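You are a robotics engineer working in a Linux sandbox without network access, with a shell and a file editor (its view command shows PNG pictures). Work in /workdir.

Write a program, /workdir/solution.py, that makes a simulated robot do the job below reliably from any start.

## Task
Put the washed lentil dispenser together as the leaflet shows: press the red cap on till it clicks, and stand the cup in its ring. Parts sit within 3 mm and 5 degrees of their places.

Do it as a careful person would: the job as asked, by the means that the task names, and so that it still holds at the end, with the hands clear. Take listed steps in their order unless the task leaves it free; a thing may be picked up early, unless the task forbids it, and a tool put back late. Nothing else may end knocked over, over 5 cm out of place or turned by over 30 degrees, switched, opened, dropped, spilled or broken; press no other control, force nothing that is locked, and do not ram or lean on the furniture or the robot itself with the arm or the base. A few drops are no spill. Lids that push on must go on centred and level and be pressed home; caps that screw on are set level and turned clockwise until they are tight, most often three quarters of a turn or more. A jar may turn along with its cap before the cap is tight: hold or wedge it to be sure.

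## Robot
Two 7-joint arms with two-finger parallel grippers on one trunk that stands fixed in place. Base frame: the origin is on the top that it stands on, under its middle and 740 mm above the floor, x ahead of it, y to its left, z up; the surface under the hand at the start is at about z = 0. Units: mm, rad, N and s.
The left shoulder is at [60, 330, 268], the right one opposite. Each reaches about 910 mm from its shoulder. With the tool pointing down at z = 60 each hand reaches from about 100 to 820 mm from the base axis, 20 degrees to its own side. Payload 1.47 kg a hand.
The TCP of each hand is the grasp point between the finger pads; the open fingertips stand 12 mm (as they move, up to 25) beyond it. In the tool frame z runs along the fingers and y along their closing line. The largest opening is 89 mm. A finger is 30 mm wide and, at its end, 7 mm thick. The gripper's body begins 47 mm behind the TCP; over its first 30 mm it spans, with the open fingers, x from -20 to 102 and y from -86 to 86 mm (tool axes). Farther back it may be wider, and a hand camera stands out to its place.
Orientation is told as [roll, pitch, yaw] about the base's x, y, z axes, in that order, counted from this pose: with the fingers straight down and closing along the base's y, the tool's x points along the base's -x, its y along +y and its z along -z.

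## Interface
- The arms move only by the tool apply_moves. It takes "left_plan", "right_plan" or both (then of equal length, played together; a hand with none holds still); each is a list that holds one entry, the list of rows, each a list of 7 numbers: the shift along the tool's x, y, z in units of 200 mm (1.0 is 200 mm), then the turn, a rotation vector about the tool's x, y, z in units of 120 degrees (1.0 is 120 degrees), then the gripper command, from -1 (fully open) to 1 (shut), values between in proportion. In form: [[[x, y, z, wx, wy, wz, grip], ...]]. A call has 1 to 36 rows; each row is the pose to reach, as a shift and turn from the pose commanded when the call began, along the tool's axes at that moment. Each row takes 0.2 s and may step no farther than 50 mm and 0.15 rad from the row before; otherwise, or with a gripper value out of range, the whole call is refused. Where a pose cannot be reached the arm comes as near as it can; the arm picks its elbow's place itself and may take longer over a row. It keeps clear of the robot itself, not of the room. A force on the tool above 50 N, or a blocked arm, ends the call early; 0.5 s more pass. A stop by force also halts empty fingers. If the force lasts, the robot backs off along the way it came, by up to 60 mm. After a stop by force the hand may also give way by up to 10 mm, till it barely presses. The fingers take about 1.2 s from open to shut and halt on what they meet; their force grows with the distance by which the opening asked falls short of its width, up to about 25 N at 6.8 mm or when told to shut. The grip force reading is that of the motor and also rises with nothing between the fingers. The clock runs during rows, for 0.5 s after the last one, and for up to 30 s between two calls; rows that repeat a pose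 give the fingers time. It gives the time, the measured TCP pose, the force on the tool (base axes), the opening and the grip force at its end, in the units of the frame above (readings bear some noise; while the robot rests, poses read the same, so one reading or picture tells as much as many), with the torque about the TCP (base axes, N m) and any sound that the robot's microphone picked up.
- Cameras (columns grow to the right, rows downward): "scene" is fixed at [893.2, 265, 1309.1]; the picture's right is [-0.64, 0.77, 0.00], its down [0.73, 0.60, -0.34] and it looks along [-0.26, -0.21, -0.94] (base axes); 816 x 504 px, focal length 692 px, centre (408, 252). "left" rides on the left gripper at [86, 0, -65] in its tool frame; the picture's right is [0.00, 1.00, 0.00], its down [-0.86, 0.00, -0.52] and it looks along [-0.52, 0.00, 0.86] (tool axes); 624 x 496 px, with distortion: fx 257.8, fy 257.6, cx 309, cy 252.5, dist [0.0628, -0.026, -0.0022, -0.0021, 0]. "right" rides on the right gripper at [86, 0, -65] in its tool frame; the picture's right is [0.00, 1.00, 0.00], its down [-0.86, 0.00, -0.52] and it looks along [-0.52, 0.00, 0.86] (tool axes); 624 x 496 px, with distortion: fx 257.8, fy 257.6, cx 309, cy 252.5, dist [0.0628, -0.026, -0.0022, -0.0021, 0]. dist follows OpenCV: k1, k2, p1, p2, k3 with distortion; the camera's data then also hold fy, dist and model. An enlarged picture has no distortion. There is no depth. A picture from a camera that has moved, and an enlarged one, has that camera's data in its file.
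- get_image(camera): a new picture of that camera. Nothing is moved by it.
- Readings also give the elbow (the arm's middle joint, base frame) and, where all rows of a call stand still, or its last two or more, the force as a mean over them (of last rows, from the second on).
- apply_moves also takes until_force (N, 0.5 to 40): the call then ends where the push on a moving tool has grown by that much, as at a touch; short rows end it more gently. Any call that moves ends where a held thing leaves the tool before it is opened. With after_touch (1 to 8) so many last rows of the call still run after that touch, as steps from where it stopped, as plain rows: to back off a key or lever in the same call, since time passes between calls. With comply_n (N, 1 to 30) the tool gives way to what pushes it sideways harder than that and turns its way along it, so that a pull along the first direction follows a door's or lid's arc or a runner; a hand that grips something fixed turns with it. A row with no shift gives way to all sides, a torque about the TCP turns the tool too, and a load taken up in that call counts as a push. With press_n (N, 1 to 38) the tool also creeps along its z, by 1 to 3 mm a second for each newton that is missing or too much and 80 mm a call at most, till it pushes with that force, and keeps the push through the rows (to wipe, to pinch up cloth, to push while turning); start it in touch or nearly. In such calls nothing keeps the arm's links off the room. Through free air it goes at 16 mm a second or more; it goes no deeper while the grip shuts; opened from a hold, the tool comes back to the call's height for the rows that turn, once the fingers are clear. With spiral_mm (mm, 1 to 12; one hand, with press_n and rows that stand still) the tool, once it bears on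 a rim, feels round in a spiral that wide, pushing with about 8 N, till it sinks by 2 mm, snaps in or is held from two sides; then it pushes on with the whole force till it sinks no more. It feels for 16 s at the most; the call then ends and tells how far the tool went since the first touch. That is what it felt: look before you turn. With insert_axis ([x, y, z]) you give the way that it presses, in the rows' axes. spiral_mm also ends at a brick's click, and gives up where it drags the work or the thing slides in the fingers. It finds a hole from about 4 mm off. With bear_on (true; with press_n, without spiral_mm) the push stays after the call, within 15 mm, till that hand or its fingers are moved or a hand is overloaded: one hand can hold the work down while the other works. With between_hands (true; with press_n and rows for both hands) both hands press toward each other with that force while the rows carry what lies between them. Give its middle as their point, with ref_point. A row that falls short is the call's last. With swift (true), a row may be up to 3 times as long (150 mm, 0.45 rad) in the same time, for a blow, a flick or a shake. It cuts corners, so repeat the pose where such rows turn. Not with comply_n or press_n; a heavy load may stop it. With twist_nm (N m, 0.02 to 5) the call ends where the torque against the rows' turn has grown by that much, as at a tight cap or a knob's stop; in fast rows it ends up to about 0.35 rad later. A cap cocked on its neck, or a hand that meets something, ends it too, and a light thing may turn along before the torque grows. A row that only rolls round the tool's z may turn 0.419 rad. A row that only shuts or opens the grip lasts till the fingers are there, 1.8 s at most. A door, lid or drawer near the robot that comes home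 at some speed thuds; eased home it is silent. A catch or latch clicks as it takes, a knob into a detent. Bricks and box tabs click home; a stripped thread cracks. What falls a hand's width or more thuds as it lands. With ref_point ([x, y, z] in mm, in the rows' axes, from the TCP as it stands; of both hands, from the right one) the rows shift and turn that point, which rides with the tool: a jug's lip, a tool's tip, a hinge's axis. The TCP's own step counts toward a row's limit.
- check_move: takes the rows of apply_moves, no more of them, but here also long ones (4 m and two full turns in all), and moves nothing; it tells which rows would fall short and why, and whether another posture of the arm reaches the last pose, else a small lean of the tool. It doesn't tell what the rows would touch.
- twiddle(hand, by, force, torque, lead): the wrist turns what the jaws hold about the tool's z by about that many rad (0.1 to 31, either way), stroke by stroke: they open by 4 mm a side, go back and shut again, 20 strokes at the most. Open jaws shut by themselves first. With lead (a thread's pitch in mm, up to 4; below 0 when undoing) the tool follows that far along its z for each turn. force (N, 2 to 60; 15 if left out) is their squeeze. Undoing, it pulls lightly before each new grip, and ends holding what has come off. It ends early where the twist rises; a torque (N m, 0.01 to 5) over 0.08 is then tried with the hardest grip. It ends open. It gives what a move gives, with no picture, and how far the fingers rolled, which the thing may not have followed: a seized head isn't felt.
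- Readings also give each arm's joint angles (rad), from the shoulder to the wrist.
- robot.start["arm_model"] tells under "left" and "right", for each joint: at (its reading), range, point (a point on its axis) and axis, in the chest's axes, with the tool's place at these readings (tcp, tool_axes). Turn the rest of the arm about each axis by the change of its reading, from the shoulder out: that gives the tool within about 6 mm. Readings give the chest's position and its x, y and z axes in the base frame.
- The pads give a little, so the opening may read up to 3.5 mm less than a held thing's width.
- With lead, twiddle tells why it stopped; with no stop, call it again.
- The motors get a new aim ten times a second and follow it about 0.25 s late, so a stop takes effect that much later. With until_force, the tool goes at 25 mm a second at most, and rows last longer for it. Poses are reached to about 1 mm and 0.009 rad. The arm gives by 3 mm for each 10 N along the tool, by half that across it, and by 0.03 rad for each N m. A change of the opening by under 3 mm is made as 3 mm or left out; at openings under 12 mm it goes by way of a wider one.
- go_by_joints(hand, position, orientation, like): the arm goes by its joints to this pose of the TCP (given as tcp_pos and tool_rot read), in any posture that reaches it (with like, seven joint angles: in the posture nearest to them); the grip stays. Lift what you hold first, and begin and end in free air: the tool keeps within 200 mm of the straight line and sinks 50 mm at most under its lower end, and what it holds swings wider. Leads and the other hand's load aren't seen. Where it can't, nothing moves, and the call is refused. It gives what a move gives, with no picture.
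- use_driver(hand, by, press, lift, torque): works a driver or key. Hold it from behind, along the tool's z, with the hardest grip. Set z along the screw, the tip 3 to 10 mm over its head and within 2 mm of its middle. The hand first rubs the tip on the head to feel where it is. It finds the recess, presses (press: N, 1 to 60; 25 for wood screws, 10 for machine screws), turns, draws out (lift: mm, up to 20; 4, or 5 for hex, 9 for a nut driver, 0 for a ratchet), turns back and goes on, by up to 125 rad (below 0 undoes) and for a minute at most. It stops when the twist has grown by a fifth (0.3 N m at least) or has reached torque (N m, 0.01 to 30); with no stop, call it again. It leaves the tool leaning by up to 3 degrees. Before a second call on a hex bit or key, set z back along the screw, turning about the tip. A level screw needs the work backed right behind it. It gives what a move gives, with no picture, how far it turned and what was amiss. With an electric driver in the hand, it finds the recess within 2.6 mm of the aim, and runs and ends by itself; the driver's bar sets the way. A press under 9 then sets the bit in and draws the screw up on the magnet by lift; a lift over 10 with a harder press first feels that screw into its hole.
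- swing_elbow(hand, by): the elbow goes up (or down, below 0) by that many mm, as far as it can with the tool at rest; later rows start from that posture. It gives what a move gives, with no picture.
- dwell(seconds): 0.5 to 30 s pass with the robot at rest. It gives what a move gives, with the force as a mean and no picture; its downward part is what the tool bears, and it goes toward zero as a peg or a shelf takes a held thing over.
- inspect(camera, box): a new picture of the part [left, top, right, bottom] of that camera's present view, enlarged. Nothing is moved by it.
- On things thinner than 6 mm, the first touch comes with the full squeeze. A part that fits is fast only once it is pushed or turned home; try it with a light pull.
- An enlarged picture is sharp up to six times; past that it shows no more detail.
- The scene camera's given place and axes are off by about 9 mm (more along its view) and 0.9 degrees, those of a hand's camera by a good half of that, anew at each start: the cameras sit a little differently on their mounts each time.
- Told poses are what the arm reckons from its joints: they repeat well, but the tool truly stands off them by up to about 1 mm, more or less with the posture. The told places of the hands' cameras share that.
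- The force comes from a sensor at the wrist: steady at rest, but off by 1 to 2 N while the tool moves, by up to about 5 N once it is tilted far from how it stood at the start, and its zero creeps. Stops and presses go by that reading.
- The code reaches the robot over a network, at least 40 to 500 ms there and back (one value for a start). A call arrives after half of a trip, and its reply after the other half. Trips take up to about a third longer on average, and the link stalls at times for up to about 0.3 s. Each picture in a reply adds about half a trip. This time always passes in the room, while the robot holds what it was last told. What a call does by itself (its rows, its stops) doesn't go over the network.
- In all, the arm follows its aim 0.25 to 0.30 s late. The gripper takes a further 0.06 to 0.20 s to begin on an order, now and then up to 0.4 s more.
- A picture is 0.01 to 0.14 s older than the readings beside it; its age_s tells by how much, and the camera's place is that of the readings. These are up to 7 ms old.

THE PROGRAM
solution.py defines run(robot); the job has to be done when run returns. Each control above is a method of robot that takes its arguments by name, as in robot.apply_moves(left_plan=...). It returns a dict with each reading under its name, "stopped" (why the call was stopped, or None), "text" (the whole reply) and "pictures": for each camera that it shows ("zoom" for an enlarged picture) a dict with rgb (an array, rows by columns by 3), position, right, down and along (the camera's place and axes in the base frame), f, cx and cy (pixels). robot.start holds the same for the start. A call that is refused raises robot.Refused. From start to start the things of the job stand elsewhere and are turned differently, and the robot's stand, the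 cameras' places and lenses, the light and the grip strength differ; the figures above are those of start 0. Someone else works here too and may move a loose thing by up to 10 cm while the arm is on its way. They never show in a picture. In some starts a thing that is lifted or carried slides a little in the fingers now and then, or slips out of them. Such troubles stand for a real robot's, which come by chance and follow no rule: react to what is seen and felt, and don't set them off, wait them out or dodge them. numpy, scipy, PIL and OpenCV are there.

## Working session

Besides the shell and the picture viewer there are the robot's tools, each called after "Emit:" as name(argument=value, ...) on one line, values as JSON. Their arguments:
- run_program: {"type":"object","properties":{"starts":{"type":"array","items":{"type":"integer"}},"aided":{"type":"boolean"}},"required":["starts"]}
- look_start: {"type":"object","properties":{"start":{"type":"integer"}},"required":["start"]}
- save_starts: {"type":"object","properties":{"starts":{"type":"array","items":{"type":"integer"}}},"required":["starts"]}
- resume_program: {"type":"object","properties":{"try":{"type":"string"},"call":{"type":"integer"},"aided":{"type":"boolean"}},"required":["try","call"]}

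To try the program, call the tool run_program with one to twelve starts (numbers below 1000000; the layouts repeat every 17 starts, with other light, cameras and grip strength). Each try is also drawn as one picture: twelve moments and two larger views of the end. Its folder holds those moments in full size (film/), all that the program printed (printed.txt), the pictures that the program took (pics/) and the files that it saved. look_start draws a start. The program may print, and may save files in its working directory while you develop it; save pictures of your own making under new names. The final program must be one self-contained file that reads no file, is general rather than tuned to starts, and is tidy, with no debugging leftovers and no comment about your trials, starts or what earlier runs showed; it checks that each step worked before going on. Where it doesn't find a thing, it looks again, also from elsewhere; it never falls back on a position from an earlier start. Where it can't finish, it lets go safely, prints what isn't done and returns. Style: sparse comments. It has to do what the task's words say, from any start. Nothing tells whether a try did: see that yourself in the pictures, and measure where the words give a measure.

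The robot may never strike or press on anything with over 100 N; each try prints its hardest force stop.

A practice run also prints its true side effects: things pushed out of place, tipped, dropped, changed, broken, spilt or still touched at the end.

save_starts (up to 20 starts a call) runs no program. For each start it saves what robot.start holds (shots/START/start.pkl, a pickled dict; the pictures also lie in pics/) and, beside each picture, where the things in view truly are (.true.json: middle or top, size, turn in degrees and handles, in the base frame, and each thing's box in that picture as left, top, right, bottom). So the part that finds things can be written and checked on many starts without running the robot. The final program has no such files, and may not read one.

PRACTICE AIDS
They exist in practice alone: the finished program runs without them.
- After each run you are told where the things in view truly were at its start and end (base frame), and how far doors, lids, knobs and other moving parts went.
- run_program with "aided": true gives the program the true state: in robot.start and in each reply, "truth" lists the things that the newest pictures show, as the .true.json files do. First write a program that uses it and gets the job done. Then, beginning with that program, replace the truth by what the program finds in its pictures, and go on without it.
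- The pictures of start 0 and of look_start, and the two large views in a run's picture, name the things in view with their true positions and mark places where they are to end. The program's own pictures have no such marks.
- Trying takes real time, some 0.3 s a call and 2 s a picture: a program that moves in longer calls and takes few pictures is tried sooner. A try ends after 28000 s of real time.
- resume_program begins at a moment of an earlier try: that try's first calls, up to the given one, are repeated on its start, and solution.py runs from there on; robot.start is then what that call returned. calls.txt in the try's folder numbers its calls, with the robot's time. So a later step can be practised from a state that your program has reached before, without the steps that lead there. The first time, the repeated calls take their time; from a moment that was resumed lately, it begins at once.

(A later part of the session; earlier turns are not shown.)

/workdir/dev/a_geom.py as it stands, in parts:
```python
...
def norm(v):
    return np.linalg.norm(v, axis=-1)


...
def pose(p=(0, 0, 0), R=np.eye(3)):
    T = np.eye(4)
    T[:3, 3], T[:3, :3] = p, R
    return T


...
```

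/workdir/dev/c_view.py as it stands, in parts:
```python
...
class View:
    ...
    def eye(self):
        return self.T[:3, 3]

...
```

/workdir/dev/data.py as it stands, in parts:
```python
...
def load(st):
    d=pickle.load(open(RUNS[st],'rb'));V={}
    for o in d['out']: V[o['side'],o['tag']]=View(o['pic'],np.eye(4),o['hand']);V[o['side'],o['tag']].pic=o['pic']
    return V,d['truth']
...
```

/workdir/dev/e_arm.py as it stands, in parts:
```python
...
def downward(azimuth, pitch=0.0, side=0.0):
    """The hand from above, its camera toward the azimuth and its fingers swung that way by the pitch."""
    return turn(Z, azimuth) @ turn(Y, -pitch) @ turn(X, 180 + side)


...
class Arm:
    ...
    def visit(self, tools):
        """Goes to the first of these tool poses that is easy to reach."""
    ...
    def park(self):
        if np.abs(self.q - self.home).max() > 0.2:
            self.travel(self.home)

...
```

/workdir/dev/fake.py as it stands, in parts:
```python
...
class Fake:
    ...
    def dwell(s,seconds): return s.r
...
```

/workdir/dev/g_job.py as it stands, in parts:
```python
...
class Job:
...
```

```bash
cd /workdir/dev; cat b_models.py
```

```text
# ---------------------------------------------------------------- shapes

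def rect(x0, x1, y0, y1, z):
    return np.array([(x0, y0, z), (x1, y0, z), (x1, y1, z), (x0, y1, z)], float)


def square(a, b, z):
    return rect(-a, a, -b, b, z)


def circle(centre, axis, radius, count):
    u = unit(np.cross(axis, (0.3, 0.5, 0.8)))
    turns = np.arange(count)[:, None] * 2 * np.pi / count
    return np.asarray(centre) + radius * (u * np.cos(turns) + np.cross(axis, u) * np.sin(turns))


class Shape:
    """Edge samples to match in pictures, and convex solids that hide them and can be hit."""

    def __init__(self, pitch=3.0, clear=False):
        self.pitch, self.clear = pitch, clear
        self.samples = np.zeros((0, 7))
        self.corners = np.zeros((0, 3))
        self.solids, self.bounds = [], []

    def line(self, a, b, radius=0.0):
        a, b = np.asarray(a, float), np.asarray(b, float)
        count = max(2, round(norm(b - a) / self.pitch))
        points = np.linspace(a, b, count + 2)[1:-1]
        self.samples = np.r_[self.samples, np.c_[points, [[*unit(b - a), radius]] * count]]

    def loop(self, *outlines):
        for corners in outlines:
            for k in range(len(corners)):
                self.line(corners[k - 1], corners[k])

    def rounded(self, corners, radius):
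        for k, side in product(range(len(corners)), (-1, 1)):
            self.line(corners[k - 1], corners[k], side * radius)

    def join(self, A, B):
        for a, b in zip(A, B):
            self.line(a, b)

    def ring(self, centre, axis, radius):
        points = circle(centre, axis, radius, max(10, round(6.3 * radius / self.pitch)))
        along = unit(np.cross(axis, points - centre))
        self.samples = np.r_[self.samples, np.c_[points, along, np.zeros(len(points))]]

    def solid(self, *outlines):
        points = np.concatenate(outlines)
        self.solids.append(np.unique(ConvexHull(points).equations.round(4), axis=0))
        self.bounds.append((points.min(0), points.max(0)))
        self.corners = np.r_[self.corners, points]
        self.low, self.high = self.corners.min(0), self.corners.max(0)
        self.centre = (self.low + self.high) / 2
        self.radius = norm(self.corners - self.centre).max()

    def block(self, x0, x1, y0, y1, z0, z1):
        self.solid(rect(x0, x1, y0, y1, z0), rect(x0, x1, y0, y1, z1))

    def box(self, x0, x1, y0, y1, z0, z1):
        low, high = rect(x0, x1, y0, y1, z0), rect(x0, x1, y0, y1, z1)
        self.loop(low, high)
        self.join(low, high)
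        self.solid(low, high)

    def walls(self, *outlines):
        for k in range(len(outlines[0])):
            self.solid(*[corners[[k - 1, k]] for corners in outlines])

    def rod(self, a, b, radius, ends=(0, 0)):
        """A cylinder from a to b with chamfered ends."""
        axis = unit(np.subtract(b, a))
        start, stop = a + axis * ends[0], b - axis * ends[1]
        self.line(start, stop, radius)
        self.line(start, stop, -radius)
        rims = {(*start, radius), (*stop, radius), (*a, radius - ends[0]), (*b, radius - ends[1])}
        for rim in sorted(rims):
            self.ring(rim[:3], axis, rim[3])
        self.solid(*[circle(rim[:3], axis, rim[3], 14) for rim in rims])

    def outline(self, eye, every=1):
        """Edge points, their directions and their visibility, as seen from one or many eyes."""
        points, along, r = np.split(self.samples[::every], [3, 6], axis=1)
        out = eye[..., None, :] - points
        out = out - along * (out * along).sum(-1, keepdims=True)
        share = np.minimum(np.abs(r) / norm(out)[..., None], 0.99)
        points = points + r * np.cross(along, unit(out)) * np.sqrt(1 - share ** 2) + np.abs(r) * share * unit(out)
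        return points, along, ~self.hides(points, eye)

    def hides(self, points, eye, grown=-0.3):
        hidden = np.zeros(points.shape[:-1], bool)
        for planes in [] if self.clear else self.solids:
            height = points @ planes[:, :3].T + planes[:, 3] - grown
            slope = (eye[..., None, :] - points) @ planes[:, :3].T + 1e-9
            crossing = -height / slope
            hidden |= np.where(slope < 0, crossing, 0).max(-1).clip(0) < np.where(slope > 0, crossing, 1).min(-1)
        return hidden

    def beyond(self, points):
        """Distance from the box round the whole shape."""
        return norm(points - points.clip(self.low, self.high))

    def distance(self, points):
        least = np.inf
        for planes, (low, high) in zip(self.solids, self.bounds):
            height = (points @ planes[:, :3].T + planes[:, 3]).max(-1)
            outside = norm(points - points.clip(low, high))
            least = np.minimum(least, np.where(outside > 0, np.maximum(outside, height), height))
        return least


def stand_shape():
    s = Shape(4)
    s.rounded(square(66.5, 89, 3.5), 3.5)
    s.rounded(square(66.5, 89, 9.5), 3.5)
    s.solid(square(68, 90.5, 0), square(70, 92.5, 3.5), square(70, 92.5, 9.5), square(68, 90.5, 13))
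    shelf = [rect(-36, 36, -37.4, 80.7, z) for z in (97.4, 102.6)]
    hole = [rect(-23.7, 23.7, -22, 27.4, z) for z in (97.4, 102.6)]
    s.loop(*shelf, *hole)
    s.walls(*shelf, *hole)
    s.box(-19.5, 19.5, 62, 80.3, 13, 97.4)
    for k in (-1, 1):
        rail = [np.array([(47 * k, -66, z), (47 * k, 46.8, z), (41.8 * k, 46.8, z), (41.8 * k, -50, z)])
                for z in (13, 20.5)]
        s.loop(rail[1])
        s.solid(*rail)
    s.box(-41.8, 41.8, 43.5, 46.8, 13, 20.5)
    return s


def tray_shape():
    s = Shape()
    s.rounded(rect(-39.5, 39.5, -46.6, 50.5, 9.7), 0.9)
    s.rounded(rect(-39.7, 39.7, -46.7, 50.7, 1), 0.9)
    s.walls(*[rect(-39.5 - e, 39.5 + e, -46.6 - e, 50.5 + e, z) for e in (-1, 1) for z in (0, 10)])
    s.block(-40.5, 40.5, -47.5, 51.5, 0, 2)
    s.ring((0, 11.5, 7), Z, 30.7)
    s.ring((0, 11.5, 7), Z, 28.3)
    s.box(-15.7, 15.7, -51.7, -48.8, 0.5, 21.3)
    return s


def housing_shape():
    s = Shape()
    low, high, inner = square(27, 35, 14), square(27, 35, 80), square(23.6, 31.6, 80)
    s.loop(low, high, inner)
    s.join(low, high)
    s.walls(low, high, inner, square(23.7, 31.7, 14))
    spigot = [square(16.6, 16.6, 0), square(23.3, 23.3, 9), square(23.3, 23.3, 14)]
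    s.loop(*spigot[:2])
    s.solid(*spigot)
    for k in (-1, 1):
        s.ring((27 * k, 0, 48.2), X, 5.3)
    return s


def wheel_shape():
    s = Shape(2)
    s.rod(-23 * X, 23 * X, 6.9)
    for k in (-1, 1):
        s.loop(square(3.9, 3.9, 23 * k)[:, ::-1])
        s.box(-18.5, 18.5, -1.3, 1.3, 7 * k, 28 * k)
        s.box(-18.5, 18.5, 7 * k, 28 * k, -1.3, 1.3)
    return s


def axle_shape():
    s = Shape(2)
    s.rod(0 * X, 22 * X, 19, (2, 2))
    s.rod(-3 * X, 0 * X, 5)
    shaft = [square(a, a, x)[:, ::-1] for a, x in ((3.6, -3), (3.6, -50.5), (2.4, -55.4))]
    s.join(*shaft[:2])
    s.join(*shaft[1:])
    s.solid(*shaft)
    s.rod(-66.4 * X, -55.4 * X, 2.8, (1, 0))
    return s


def cap_shape():
    s = Shape(1.2)
    s.rod(-18 * X, 0 * X, 11, (2, 0))
    s.ring(0 * X, X, 3)
    return s


def hopper_shape():
    s = Shape(clear=True)
    levels = [square(30.2, 38.5, 0), square(30.2, 38.5, 10.5), square(41.9, 41.9, 37), square(41.9, 41.9, 92)]
    inner = square(39.3, 39.3, 92)
    s.loop(levels[0], levels[3], inner, square(23.5, 31.6, 10.5))
    s.join(*levels[2:])
    s.join(*levels[1:3])
    s.walls(*levels[2:], inner, square(39.3, 39.3, 37))
    s.solid(*levels[:3])
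    return s


def sieve_shape():
    s = Shape()
    flange, inner = [square(44, 44, z) for z in (18, 21)], square(35.2, 35.2, 21)
    s.loop(*flange, inner, square(37.5, 37.5, 0))
    s.walls(*flange, inner, square(35.2, 35.2, 18))
    s.walls(*[square(a, a, z) for a in (35.2, 37.5) for z in (0, 18)])
    for x in np.linspace(-26.4, 26.4, 7):
        for k in (-1, 1):
            s.line((x + 2 * k, -35, 3), (x + 2 * k, 35, 3))
    s.block(-35, 35, -35, 35, 0, 3)
    return s


def lid_shape():
    s = Shape()
    s.rounded(square(43.6, 43.6, 7.4), 1.4)
    s.rounded(square(43.6, 43.6, 8.6), 1.4)
    s.solid(square(44.3, 44.3, 6), square(45, 45, 8), square(44.3, 44.3, 10))
    s.block(-34, 34, -34, 34, 0, 6)
    s.pitch = 1.5
    s.rod(10 * Z, 30 * Z, 12, (0, 2))
    return s


def cup_shape():
    s = Shape(2.5)
    s.rod(0 * Z, 50 * Z, 25)
    s.ring(50 * Z, Z, 21.9)
    s.box(-2.2, 2.2, -75, -25, 28, 49)
    return s


def board_shape():
    s = Shape(8)
    s.loop(square(135, 140, 8.7))
    s.block(-135, 135, -140, 140, 0, 9)
    return s


def leaflet_shape():
    s = Shape(10)
    face = np.array([(-210, -96, 2), (210, -96, 2), (210, 46, 264), (-210, 46, 264)])
    s.loop(face)
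    s.solid(face, face + 4 * Y)
    s.solid(face, square(210, 97, 0))
    return s


def basket_shape():
    s = Shape(8)
    for (a, b), k in product(((110, 145), (104, 139)), (-1, 1)):
        s.line((k * a, -115, 89), (k * a, 115, 89))
        s.line((-80, k * b, 89), (80, k * b, 89))
    s.walls(*[square(a, b, z) for a, b in ((110, 145), (104, 139)) for z in (0, 90)])
    s.block(-104, 104, -139, 139, 0, 85)
    return s


def blocks_shape(*blocks):
    s = Shape()
    for block in blocks:
        s.block(*block)
    return s


SHAPES = {
    "stand": stand_shape(), "tray": tray_shape(), "housing": housing_shape(), "wheel": wheel_shape(),
    "axle": axle_shape(), "cap": cap_shape(), "hopper": hopper_shape(), "sieve": sieve_shape(),
    "lid": lid_shape(), "cup": cup_shape(), "leaflet": leaflet_shape(), "basket": basket_shape(),
    "left board": board_shape(), "right board": board_shape(),
    "wheel rest": blocks_shape((19, 24, -13, 13, -31, 0), (-24, -19, -13, 13, -31, 0)),
    "axle rest": blocks_shape((2, 20, -22, 22, -19, -11), (-45, -35, -9, 9, -19, 2)),
    "cap rest": blocks_shape((-17, -1, -16.5, 16.5, -11, -3.3)),
    "room": blocks_shape((-400, 450, 640, 900, 0, 600), (-200, 40, -70, 70, 0, 900)),
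    "unseen": blocks_shape((100, 800, -800, 640, 0, 115), (110, 200, -260, 260, 0, 270)),
}

# How a thing is searched for: its colour, the width and height of that patch, how far the patch may lie from its
# middle, its usual and its upset attitudes, the yaws that look different, and its tilt on a board's edge.
Kind = namedtuple("Kind", "colour patch height span usual upset yaws tip sure", defaults=[0.42])
LEVEL, OVER = np.eye(4), turn(X, 180)
KINDS = {
    "stand": Kind("green", 170, 13, 70, [LEVEL], [], 360, 0),
    "leaflet": Kind("white", 300, 130, 110, [turn(Z, 50)], [], 80, 0),
    "basket": Kind("green", 130, 60, 110, [LEVEL], [], 180, 0),
    "sieve": Kind("orange", 85, 22, 24, [LEVEL], [OVER, turn(X, 95), turn(Y, 95)], 180, 8),
    "wheel": Kind("orange", 45, 38, 15, [turn(X, a) for a in range(-30, 60, 15)], [turn(Y, 90)], 180, 0),
    "cup": Kind("blue", 55, 35, 42, [LEVEL], [turn(Y, 90), turn(Y, -90), turn(X, -90), turn(X, 40), OVER], 360, 15),
    "cap": Kind("red", 20, 18, 10, [LEVEL], [turn(Y, 90), turn(Y, -90)], 360, 0),
    "tray": Kind("black", 90, 14, 26, [LEVEL], [], 360, 6),
    "lid": Kind("white", 90, 15, 30, [LEVEL], [turn(X, 155), turn(X + Y, 160)], 90, 8),
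    "housing": Kind("white", 75, 70, 42, [LEVEL], [turn(X, 90), turn(Y, 90), OVER], 180, 8, 0.47),
    "axle": Kind("black", 30, 30, 44, [LEVEL, turn(Y, -14)], [turn(Y, 90)], 360, 0),
    "hopper": Kind("clear", 85, 55, 40, [LEVEL], [turn(X, 90), turn(Y, 90), OVER], 180, 11, 0.33),
    "left board": Kind("grey", 270, 9, 70, [LEVEL], [], 180, 0, 0.3),
    "right board": Kind("grey", 270, 9, 70, [LEVEL], [], 180, 0, 0.3),
}

# Each part, in the leaflet's order: what it sits on, where, and the turns that leave it the same.
Seat = namedtuple("Seat", "mate T turns")
SEATS = {
    "tray": Seat("stand", at(0, -8.5, 14), [LEVEL]),
    "housing": Seat("stand", at(0, 2.7, 89), spins(Z, 2)),
    "wheel": Seat("housing", at(z=48), [a @ b for a, b in product(spins(X, 4), spins(Z, 2))]),
    "axle": Seat("housing", at(27.3, 0, 48), spins(X, 4)),
    "cap": Seat("housing", at(-28, 0, 48), spins(X, 24)),
    "hopper": Seat("housing", at(z=70), spins(Z, 2)),
    "sieve": Seat("hopper", at(z=74), spins(Z, 2)),
    "lid": Seat("sieve", at(z=15), spins(Z, 4)),
    "cup": Seat("stand", at(0, 3, 18), [LEVEL]),
}

# The tray swivels in the grip, so it is led in with its far end tipped down on the base.
TIPPED = at(0, -50, 18) @ turn(X, -5) @ at(0, 50, -18)

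# Ways in: the part's offsets from its seat, ending where it is lined up and about to enter.
WAYS_IN = {
    "tray": [[(0, -run, 130), (0, -run, 14)] for run in (110, 95)]
    + [[(x, y, 130), (x, y, 22), (0, y, 22)] for x in (-90, 90) for y in (-60, -25)],
    "housing": [[(0, 0, 65), (0, 0, 20)]],
    "wheel": [[(0, 0, 95), (0, 0, 63)]],
    "axle": [[(76, 0, 60), (76, 0, 0)]],
    "cap": [[(-22, 0, 60), (-22, 0, 0)]],
    "hopper": [[(0, 0, 55), (0, 0, 16)]],
    "sieve": [[(0, 0, 65), (0, 0, 25)]],
    "lid": [[(0, 0, 60), (0, 0, 14)]],
    "cup": [[(x, y, 130), (x, y, 14), (0, 0, 14)] for x, y in ((90, 0), (-90, 0), (75, -35), (-75, -35))],
}
```

```bash
cd /workdir; cp solution.py dev/_dev_solution.bak; cat > solution.py <<'E'
def run(robot):
    s = robot.start
    for k in s:
        if k.startswith(("left_", "right_")) or k == "stopped":
            print(k, s[k])
    robot.get_image(camera="scene")
    robot.get_image(camera="left")
E
ls runs/040_start53/film; ls runs | tail -12
```

```text
00_0s.png
01_34s.png
02_70s.png
03_136s.png
04_191s.png
05_288s.png
06_445s.png
07_609s.png
08_851s.png
09_996s.png
10_1163s.png
11_1337s.png
039_start50
039_start55
039_start56
040_start51
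040_start52
040_start53
040_start54
040_start57
040_start58
040_start60
040_start61
040_start65
```

Emit:
resume_program(try="040_start53", call=93)

```text
start 53: the program ran to its end; ended at 147 s after 2 calls; force stops 1, the hardest at 50 N; side effects: none; picture: runs/041_start53/film.png
truly, at the start (base frame, mm): dispenser stand middle [451.0, -66.0, 52.0], turned 48.0 degrees; drip tray middle [657.0, -510.0, 19.0], turned 161.0 degrees; wheel housing middle [448.0, 142.0, 49.0], turned 90.0 degrees; paddle wheel middle [449.0, 242.0, 39.0], turned 0.0 degrees; knob axle middle [533.0, 219.0, 28.0], turned 92.0 degrees; lentil hopper middle [353.0, -447.0, 53.0], turned -134.0 degrees; stone sieve middle [385.0, -313.0, 20.0], turned 101.0 degrees; hopper lid middle [642.0, -28.0, 15.0], turned 96.0 degrees; portion cup middle [651.0, 209.0, 34.0], turned 133.0 degrees; axle cap middle [577.0, 133.0, 20.0], turned -179.0 degrees; dispenser leaflet middle [165.0, -40.0, 133.0], turned 92.0 degrees; hopper board middle [513.0, -378.0, 5.0], turned 90.0 degrees; wheel board middle [518.0, 222.0, 20.0], turned 90.0 degrees
truly, at the end (base frame, mm): dispenser stand middle [451.0, -66.0, 52.0], turned 48.0 degrees; drip tray middle [657.0, -510.0, 19.0], turned 161.0 degrees; wheel housing middle [448.0, 142.0, 49.0], turned 90.0 degrees; paddle wheel middle [449.0, 242.0, 39.0], turned 0.0 degrees; knob axle middle [533.0, 219.0, 28.0], turned 92.0 degrees; lentil hopper middle [353.0, -447.0, 53.0], turned -134.0 degrees; stone sieve middle [385.0, -313.0, 20.0], turned 101.0 degrees; hopper lid middle [642.0, -28.0, 15.0], turned 96.0 degrees; portion cup middle [651.0, 209.0, 34.0], turned 133.0 degrees; axle cap middle [577.0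, 133.0, 20.0], turned -179.0 degrees; hopper board middle [513.0, -378.0, 5.0], turned 90.0 degrees
stopped stopped (left hand): the force on the tool passed its limit at 50 N (the readings are from after the stop); the commanded pose is now the measured one
left_tcp_pos [226.2, 510.1, 291.2]
left_tool_rot [0.213, 0.199, -2.606]
left_wrist_force [0.2, 0.3, 0.6]
left_torque [-0.05, 0.06, -0.02]
left_finger_gap 88.8
left_gripper_force 0.1
left_joint angles [-0.328, -1.093, -0.487, 2.613, -0.206, 1.382, -0.075]
left_elbow [-173.9, 276.0, 443.9]
right_tcp_pos [350.4, -339.7, 398.2]
right_tool_rot [-0.002, 0.002, -3.14]
right_wrist_force [0.0, -0.1, 0.0]
right_torque [0.0, 0.01, 0.0]
right_finger_gap 88.8
right_gripper_force 0.1
right_joint angles [0.497, -0.648, -0.328, 2.079, -0.195, 1.679, 0.206]
right_elbow [-52.1, -410.0, 531.9]
```

Emit:
resume_program(try="040_start53", call=92)

```text
start 53: the program ran to its end; ended at 145 s after 2 calls; force stops 0; side effects: none; picture: runs/042_start53/film.png
truly, at the start (base frame, mm): dispenser stand middle [451.0, -66.0, 52.0], turned 48.0 degrees; drip tray middle [657.0, -510.0, 19.0], turned 161.0 degrees; wheel housing middle [448.0, 142.0, 49.0], turned 90.0 degrees; paddle wheel middle [449.0, 242.0, 39.0], turned 0.0 degrees; knob axle middle [533.0, 219.0, 28.0], turned 92.0 degrees; lentil hopper middle [353.0, -447.0, 53.0], turned -134.0 degrees; stone sieve middle [385.0, -313.0, 20.0], turned 101.0 degrees; hopper lid middle [642.0, -28.0, 15.0], turned 96.0 degrees; portion cup middle [651.0, 209.0, 34.0], turned 133.0 degrees; axle cap middle [577.0, 133.0, 20.0], turned -179.0 degrees; dispenser leaflet middle [165.0, -40.0, 133.0], turned 92.0 degrees; hopper board middle [513.0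, -378.0, 5.0], turned 90.0 degrees; wheel board middle [518.0, 222.0, 20.0], turned 90.0 degrees
truly, at the end (base frame, mm): dispenser stand middle [451.0, -66.0, 52.0], turned 48.0 degrees; drip tray middle [657.0, -510.0, 19.0], turned 161.0 degrees; wheel housing middle [448.0, 142.0, 49.0], turned 90.0 degrees; paddle wheel middle [449.0, 242.0, 39.0], turned 0.0 degrees; knob axle middle [533.0, 219.0, 28.0], turned 92.0 degrees; lentil hopper middle [353.0, -447.0, 53.0], turned -134.0 degrees; stone sieve middle [385.0, -313.0, 20.0], turned 101.0 degrees; hopper lid middle [642.0, -28.0, 15.0], turned 96.0 degrees; portion cup middle [651.0, 209.0, 34.0], turned 133.0 degrees; axle cap middle [577.0, 133.0, 20.0], turned -179.0 degrees; hopper board middle [513.0, -378.0, 5.0], turned 90.0 degrees; wheel board middle [518.0, 222.0, 20.0], turned 90.0 degrees
stopped None
left_tcp_pos [349.6, 340.3, 398.1]
left_tool_rot [-0.004, -0.002, -3.138]
left_wrist_force [0.1, 0.1, -0.2]
left_torque [-0.02, 0.02, 0.0]
left_finger_gap 88.8
left_gripper_force 0.1
left_joint angles [-0.033, -0.595, 0.002, 2.084, -0.002, 1.653, -0.03]
left_elbow [-60.9, 326.0, 539.9]
right_tcp_pos [350.3, -339.7, 398.3]
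right_tool_rot [-0.002, 0.0, -3.14]
right_wrist_force [0.4, -0.8, 0.0]
right_torque [0.09, 0.06, -0.01]
right_finger_gap 88.8
right_gripper_force 0.1
right_joint angles [0.497, -0.646, -0.328, 2.079, -0.195, 1.681, 0.208]
right_elbow [-52.1, -410.0, 531.9]
```

```bash
cd /workdir; cp dev/_dev_solution.bak solution.py; ls runs/041_start53 runs/041_start53/pics runs/041_start53/film
```

```text
runs/041_start53:
calls.txt
film
film.png
pics
printed.txt
solution.py

runs/041_start53/film:
00_0s.png
01_11s.png
02_22s.png
03_34s.png
04_45s.png
05_58s.png
06_65s.png
07_83s.png
08_107s.png
09_127s.png
10_145s.png
11_147s.png

runs/041_start53/pics:
114_scene.json
114_scene.png
115_left.json
115_left.png
```

View /workdir/runs/041_start53/film.png

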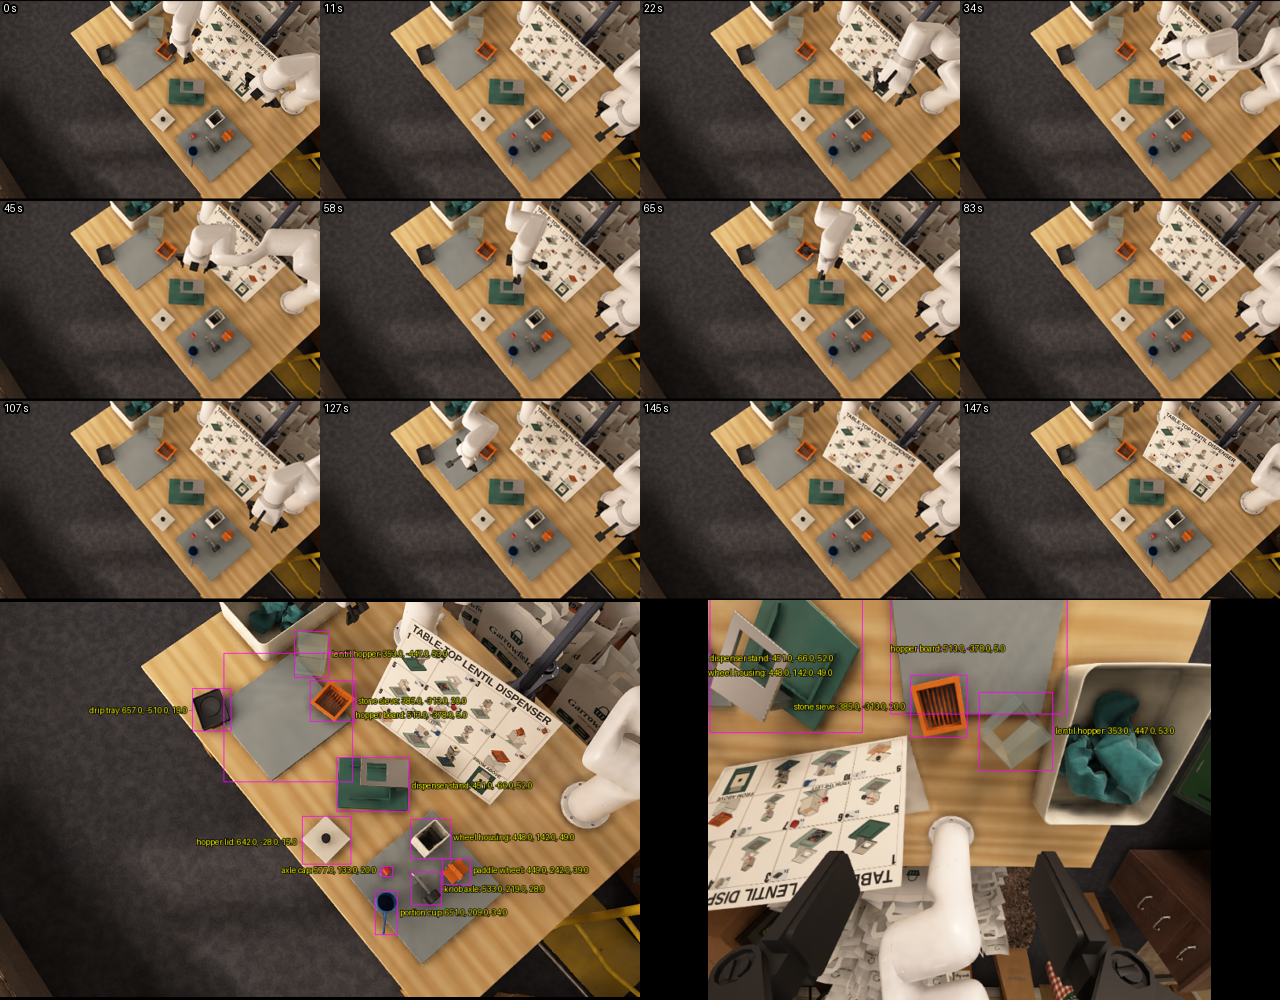

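View /workdir/runs/041_start53/pics/115_left.png

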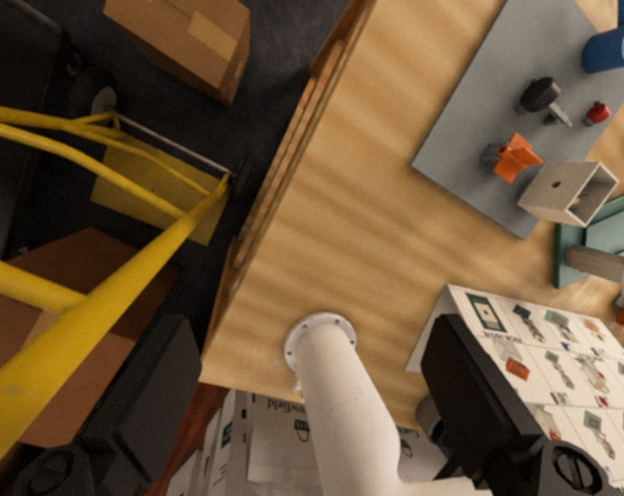

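View /workdir/runs/041_start53/pics/114_scene.png

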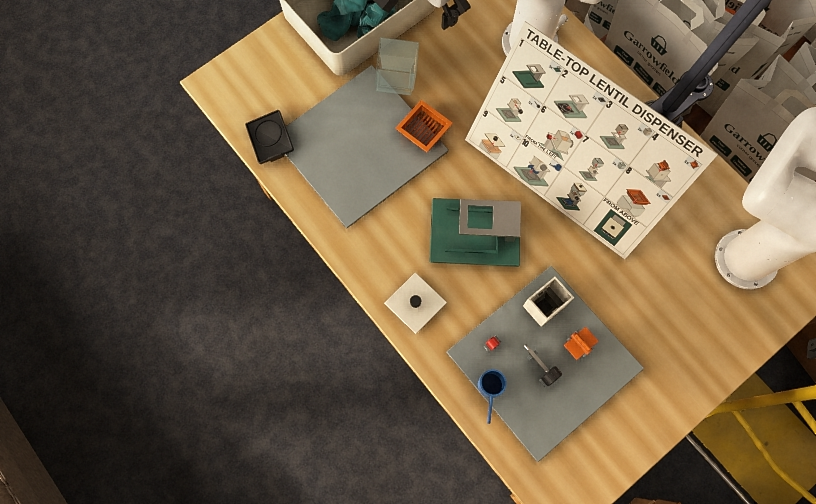

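```bash
cd /workdir; cat > /tmp/tri.py <<'E'
import json,numpy as np,cv2
def cam(f): return json.load(open(f))
def ray(c,u,v):
    if c.get('dist'):
        K=np.array([[c['f'],0,c['cx']],[0,c.get('fy',c['f']),c['cy']],[0,0,1]])
        x,y=cv2.undistortPoints(np.array([[[u,v]]],float),K,np.array(c['dist']))[0,0]
    else: x,y=(u-c['cx'])/c['f'],(v-c['cy'])/c['f']
    d=x*np.array(c['right'])+y*np.array(c['down'])+np.array(c['along']);return d/np.linalg.norm(d)
S=cam('runs/041_start53/pics/114_scene.json');L=cam('runs/041_start53/pics/115_left.json')
print(S.keys(),L['position'])
n=np.cross(ray(S,715,410),ray(S,814,393))
for uv in((222,185),(150,258),(100,312),(50,365),(2,412)):
    d=ray(L,*uv);t=n@(np.array(S['position'])-L['position'])/(n@d);print(uv,np.round(L['position']+t*d),round(t))
for uv in((200,380),(370,3),(440,418)):
    d=ray(L,*uv);print('table',np.round(L['position']-d*L['position'][2]/d[2]))
E
python /tmp/tri.py; ls shots | tr '\n' ' '
```

```text
dict_keys(['position', 'right', 'down', 'along', 'f', 'cx', 'cy', 'age_s']) [280.9, 558.5, 370.5]
(222, 185) [239. 576.  39.] 335
(150, 258) [237. 574. 280.] 101
(100, 312) [239. 572. 315.] 70
(50, 365) [240. 572. 331.] 59
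(2, 412) [238. 573. 338.] 56
table [-74. 487.   0.]
table [503. 506.   0.]
table [-28. -47.  -0.]
0 1 10 11 12 13 14 15 16 2 3 4 5 6 7 8 9 
```

```bash
cd /workdir; ls shots/0/pics; cat dev/mont.py; python dev/mont.py /tmp/m.png 4 0.45 $(for s in 0 1 2 3 4 5 6 7 8 9 10 11 12 13 14 15; do echo shots/$s/pics/000_scene.png; done)
```

```text
000_left.json
000_left.png
000_left.true.json
000_right.json
000_right.png
000_right.true.json
000_scene.json
000_scene.png
000_scene.true.json
import sys
from PIL import Image, ImageDraw
def mont(files,out,cols=2,scale=1.0):
    ims=[Image.open(f).convert('RGB') for f in files]
    w=int(max(i.width for i in ims)*scale);h=int(max(i.height for i in ims)*scale)
    rows=(len(ims)+cols-1)//cols
    M=Image.new('RGB',(w*cols,h*rows))
    for k,i in enumerate(ims):
        i=i.resize((int(i.width*scale),int(i.height*scale)),Image.LANCZOS)
        ImageDraw.Draw(i).text((3,3),files[k][-40:],fill=(255,255,0))
        M.paste(i,((k%cols)*w,(k//cols)*h))
    M.save(out)
if __name__=='__main__':
    mont(sys.argv[4:],sys.argv[1],int(sys.argv[2]),float(sys.argv[3]))
```

View /tmp/m.png

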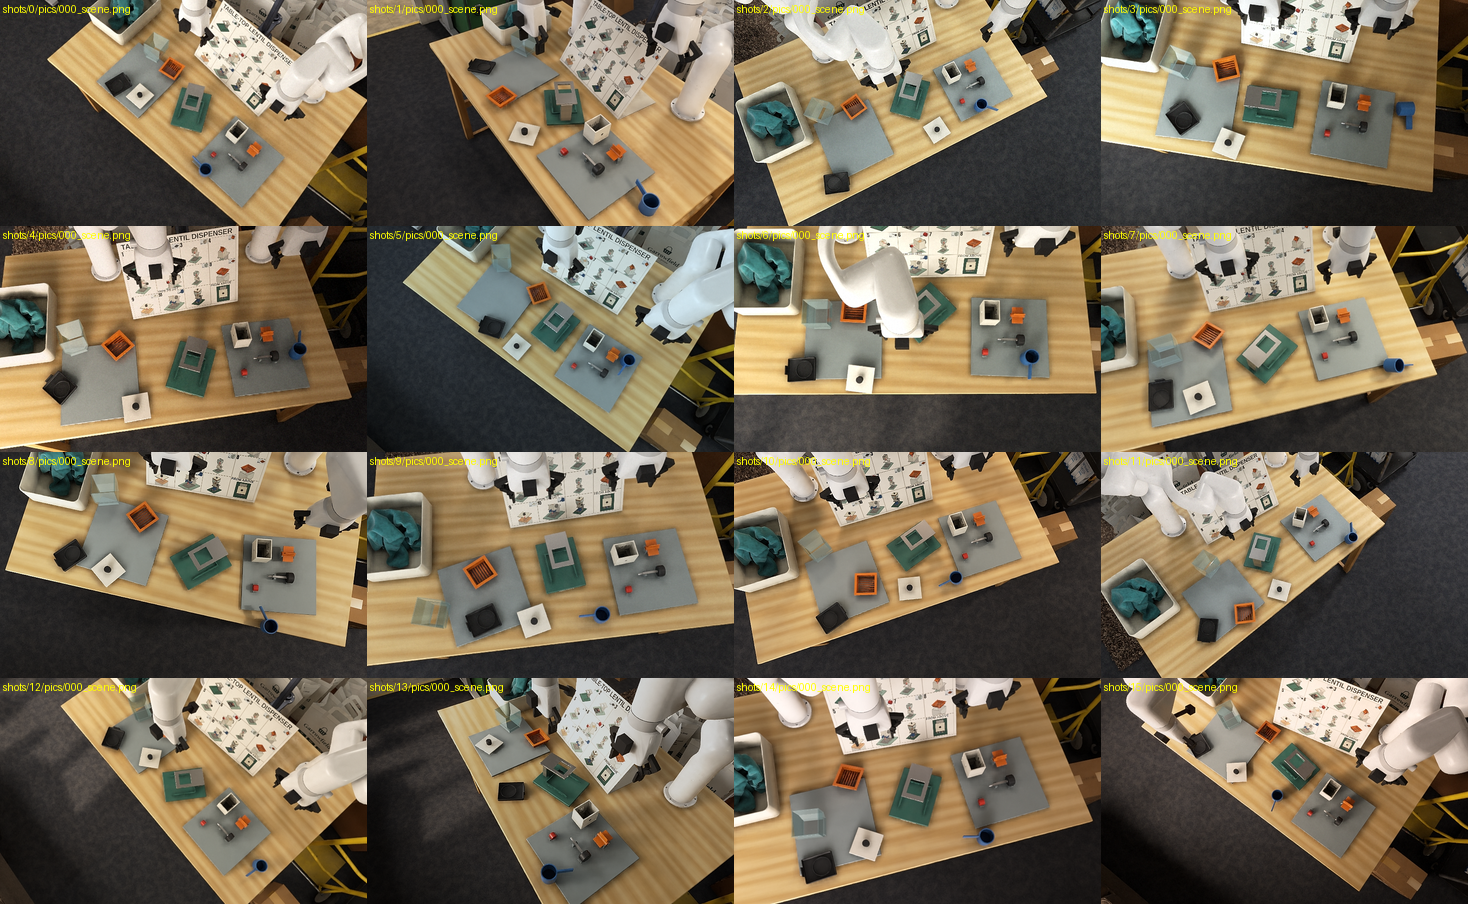

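```bash
cd /workdir/dev; cat build.py; cat > x_probe.py <<'E'


def run(robot):
    job = Job(robot)
    arm = job.arms[1]
    arm.other.park()
    arm.park()
    for p, az, pitch in (((430, 330, 470), 130, 25), ((230, 300, 480), 90, 25), ((560, 400, 430), 150, 35)):
        try:
            arm.visit([pose(p) @ downward(az + 180 * k, pitch * (1 - 2 * k) + 30 * (1 - k)) for k in (0, 1)])
        except Setback as e:
            print(e)
        robot.dwell(seconds=0.5)
        robot.get_image(camera="left")
E
python build.py x_probe; tail -5 ../solution.py
```

```text
import sys,os
D='/workdir/dev/'
mods=['a_geom','b_models','c_view','c_vision','d_kin','d_grips','e_arm','f_plan','g_eyes','g_job']+sys.argv[1:]
open('/workdir/solution.py','w').write(''.join(open(D+m+'.py').read() for m in mods if os.path.exists(D+m+'.py')))
            arm.visit([pose(p) @ downward(az + 180 * k, pitch * (1 - 2 * k) + 30 * (1 - k)) for k in (0, 1)])
        except Setback as e:
            print(e)
        robot.dwell(seconds=0.5)
        robot.get_image(camera="left")
```

Emit:
run_program(starts=[53,0])

```text
start 53: the program ran to its end; ended at 21 s after 14 calls; force stops 0; side effects: none; picture: runs/043_start53/film.png
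truly, at the start (base frame, mm): dispenser stand middle [451.0, -66.0, 52.0], turned 48.0 degrees; drip tray middle [657.0, -510.0, 19.0], turned 161.0 degrees; wheel housing middle [448.0, 142.0, 49.0], turned 90.0 degrees; paddle wheel middle [449.0, 242.0, 39.0], turned 0.0 degrees; knob axle middle [533.0, 219.0, 28.0], turned 92.0 degrees; lentil hopper middle [353.0, -447.0, 53.0], turned -134.0 degrees; stone sieve middle [385.0, -313.0, 20.0], turned 101.0 degrees; hopper lid middle [642.0, -28.0, 15.0], turned 96.0 degrees; portion cup middle [651.0, 209.0, 34.0], turned 133.0 degrees; axle cap middle [577.0, 133.0, 20.0], turned -179.0 degrees; dispenser leaflet middle [165.0, -40.0, 133.0], turned 92.0 degrees; hopper board middle [513.0, -378.0, 5.0], turned 90.0 degrees; wheel board middle [518.0, 222.0, 20.0], turned 90.0 degrees
truly, at the end (base frame, mm): dispenser stand middle [451.0, -66.0, 52.0], turned 48.0 degrees; drip tray middle [657.0, -510.0, 19.0], turned 161.0 degrees; wheel housing middle [448.0, 142.0, 49.0], turned 90.0 degrees; paddle wheel middle [449.0, 242.0, 39.0], turned 0.0 degrees; knob axle middle [533.0, 219.0, 28.0], turned 92.0 degrees; lentil hopper middle [353.0, -447.0, 53.0], turned -134.0 degrees; stone sieve middle [385.0, -313.0, 20.0], turned 101.0 degrees; hopper lid middle [642.0, -28.0, 15.0], turned 96.0 degrees; portion cup middle [651.0, 209.0, 34.0], turned 133.0 degrees; axle cap middle [577.0, 133.0, 20.0], turned -179.0 degrees; hopper board middle [513.0, -378.0, 5.0], turned 90.0 degrees
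the left arm cannot get there

start 0: the program ran to its end; ended at 20 s after 12 calls; force stops 0; side effects: none; picture: runs/043_start0/film.png
truly, at the start (base frame, mm): dispenser stand middle [485.0, -23.0, 52.0], turned 115.0 degrees; drip tray middle [606.0, -351.0, 20.0], turned -104.0 degrees; wheel housing middle [453.0, 195.0, 49.0], turned 87.0 degrees; paddle wheel middle [460.0, 295.0, 39.0], turned -3.0 degrees; knob axle middle [543.0, 268.0, 28.0], turned 88.0 degrees; lentil hopper middle [373.0, -331.0, 54.0], turned -80.0 degrees; stone sieve middle [394.0, -216.0, 20.0], turned -84.0 degrees; hopper lid middle [586.0, -237.0, 24.0], turned 89.0 degrees; portion cup middle [655.0, 170.0, 34.0], turned -6.0 degrees; axle cap middle [582.0, 179.0, 20.0], turned 178.0 degrees; wheel board middle [528.0, 271.0, 20.0], turned 87.0 degrees; dispenser leaflet middle [194.0, 27.0, 133.0], turned 82.0 degrees; hopper board middle [525.0, -306.0, 5.0], turned 89.0 degrees
truly, at the end (base frame, mm): dispenser stand middle [485.0, -23.0, 52.0], turned 115.0 degrees; drip tray middle [606.0, -351.0, 20.0], turned -104.0 degrees; wheel housing middle [453.0, 195.0, 49.0], turned 87.0 degrees; paddle wheel middle [460.0, 295.0, 39.0], turned -3.0 degrees; knob axle middle [543.0, 268.0, 28.0], turned 88.0 degrees; lentil hopper middle [373.0, -331.0, 54.0], turned -80.0 degrees; stone sieve middle [394.0, -216.0, 20.0], turned -84.0 degrees; hopper lid middle [586.0, -237.0, 24.0], turned 89.0 degrees; portion cup middle [655.0, 170.0, 34.0], turned -6.0 degrees; axle cap middle [582.0, 179.0, 20.0], turned 178.0 degrees; hopper board middle [525.0, -306.0, 5.0], turned 89.0 degrees; teal t-shirt middle [287.0, -604.0, 40.0],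 its own corners (two of the hem, then the upper outer ends) [[226.0, -630.0, 5.0], [277.0, -583.0, 5.0], [394.0, -616.0, 5.0], [311.0, -644.0, 5.0]], the middle of its top edge [303.0, -623.0, 83.0], 17% lying open; clothes basket middle [305.0, -592.0, 45.0], turned 90.0 degrees
the left arm cannot get there
```

```bash
cd /workdir; ls runs/043_start53/pics runs/043_start0/pics; python dev/mont.py /tmp/m.png 3 1 runs/043_start53/pics/*left.png  runs/043_start0/pics/*left.png
```

```text
runs/043_start0/pics:
000_left.json
000_left.png
000_right.json
000_right.png
000_scene.json
000_scene.png
008_left.json
008_left.png
013_left.json
013_left.png
015_left.json
015_left.png

runs/043_start53/pics:
000_left.json
000_left.png
000_right.json
000_right.png
000_scene.json
000_scene.png
010_left.json
010_left.png
015_left.json
015_left.png
017_left.json
017_left.png
```

View /tmp/m.png

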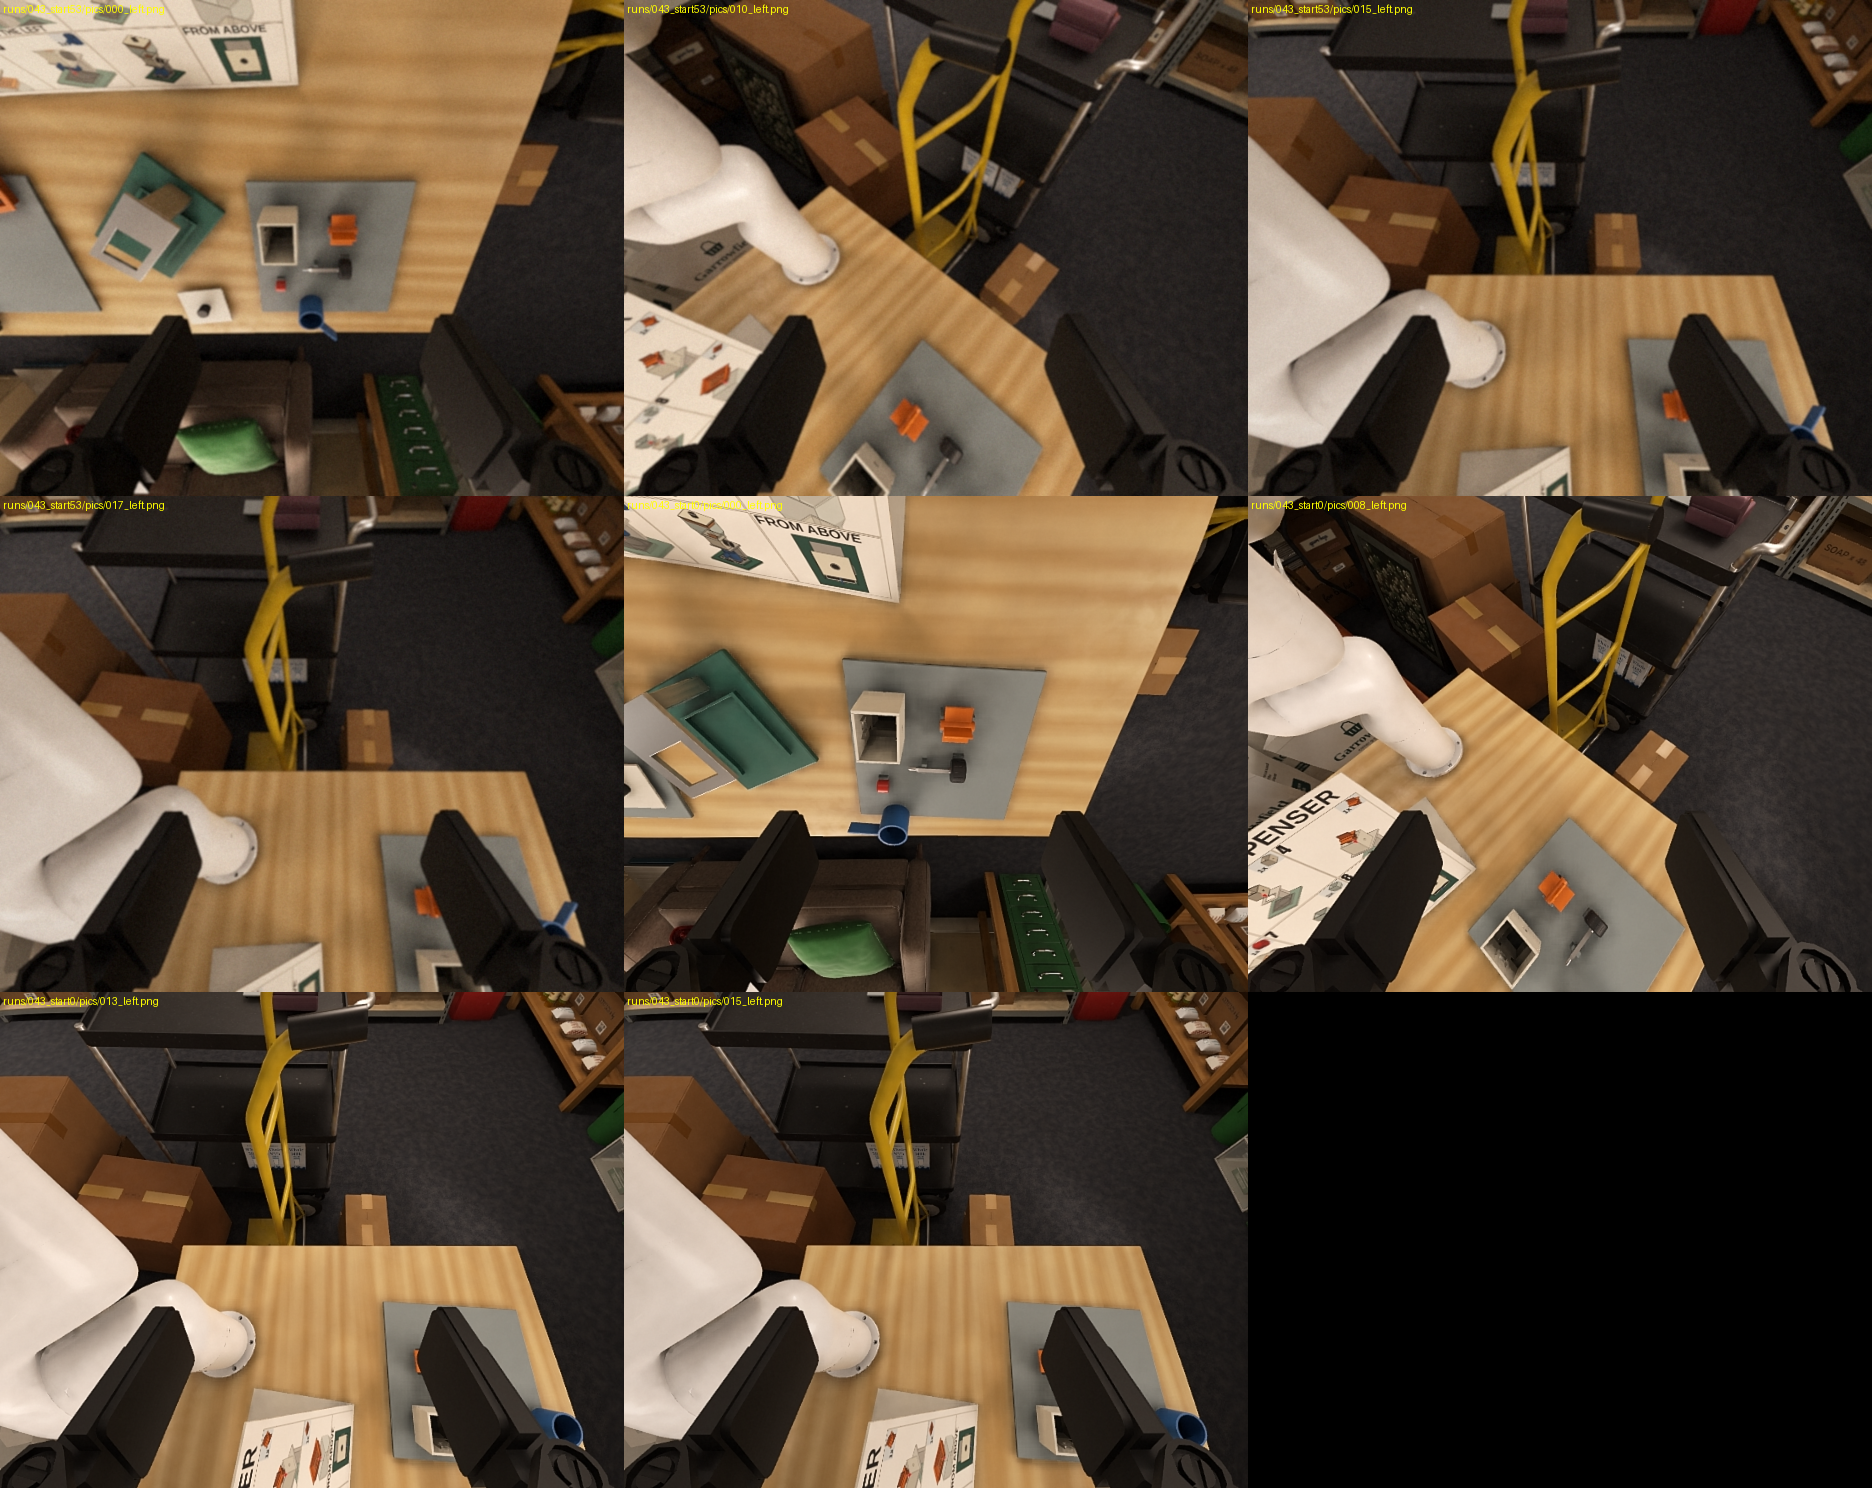

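```bash
cd /workdir; cat > /tmp/tri.py <<'E'
import json,numpy as np,cv2
def cam(f): return json.load(open(f))
def ray(c,u,v):
    if c.get('dist'):
        K=np.array([[c['f'],0,c['cx']],[0,c.get('fy',c['f']),c['cy']],[0,0,1]])
        x,y=cv2.undistortPoints(np.array([[[u,v]]],float),K,np.array(c['dist']))[0,0]
    else: x,y=(u-c['cx'])/c['f'],(v-c['cy'])/c['f']
    d=x*np.array(c['right'])+y*np.array(c['down'])+np.array(c['along']);return d/np.linalg.norm(d)
def tri(*obs):
    A=np.zeros((3,3));b=np.zeros(3)
    for c,uv in obs:
        d=ray(c,*uv);P=np.eye(3)-np.outer(d,d);A+=P;b+=P@c['position']
    return np.round(np.linalg.solve(A,b))
a,b=cam('runs/043_start53/pics/010_left.json'),cam('runs/043_start53/pics/015_left.json')
for p,q in (((381,58),(370,65)),((311,42),(290,75)),((281,100),(257,150))): print(53,tri((a,p),(b,q)))
for uv in((180,276),(525,276)):
    d=ray(b,*uv);print('table',np.round(b['position']-d*b['position'][2]/d[2]))
a,b=cam('runs/043_start0/pics/008_left.json'),cam('runs/043_start0/pics/013_left.json')
for p,q in (((412,24),(365,30)),((337,19),(288,38)),((302,94),(255,123))): print(0,tri((a,p),(b,q)))
for uv in((183,254),(517,254)):
    d=ray(b,*uv);print('table',np.round(b['position']-d*b['position'][2]/d[2]))
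for s in range(17):
    t={}
    for c in('scene','left','right'):
        for x in json.load(open(f'shots/{s}/pics/000_{c}.true.json')): t[x['name']]=x
    print(s,[(n,t[n]['centre'],t[n]['yaw']) for n in ('clothes basket','wheel board','dispenser leaflet','portion cup') if n in t])
E
python /tmp/tri.py
```

```text
53 [296. 609. 402.]
53 [207. 602. 393.]
53 [151. 594. 296.]
table [-76. 494.   0.]
table [733. 499.   0.]
0 [297. 663. 410.]
0 [206. 652. 400.]
0 [144. 654. 281.]
table [-78. 553.   0.]
table [737. 553.   0.]Traceback (most recent call last):
  File "/tmp/tri.py", line 25, in <module>
    for x in json.load(open(f'shots/{s}/pics/000_{c}.true.json')): t[x['name']]=x
                                                                     ~^^^^^^^^
TypeError: string indices must be integers, not 'str'
```

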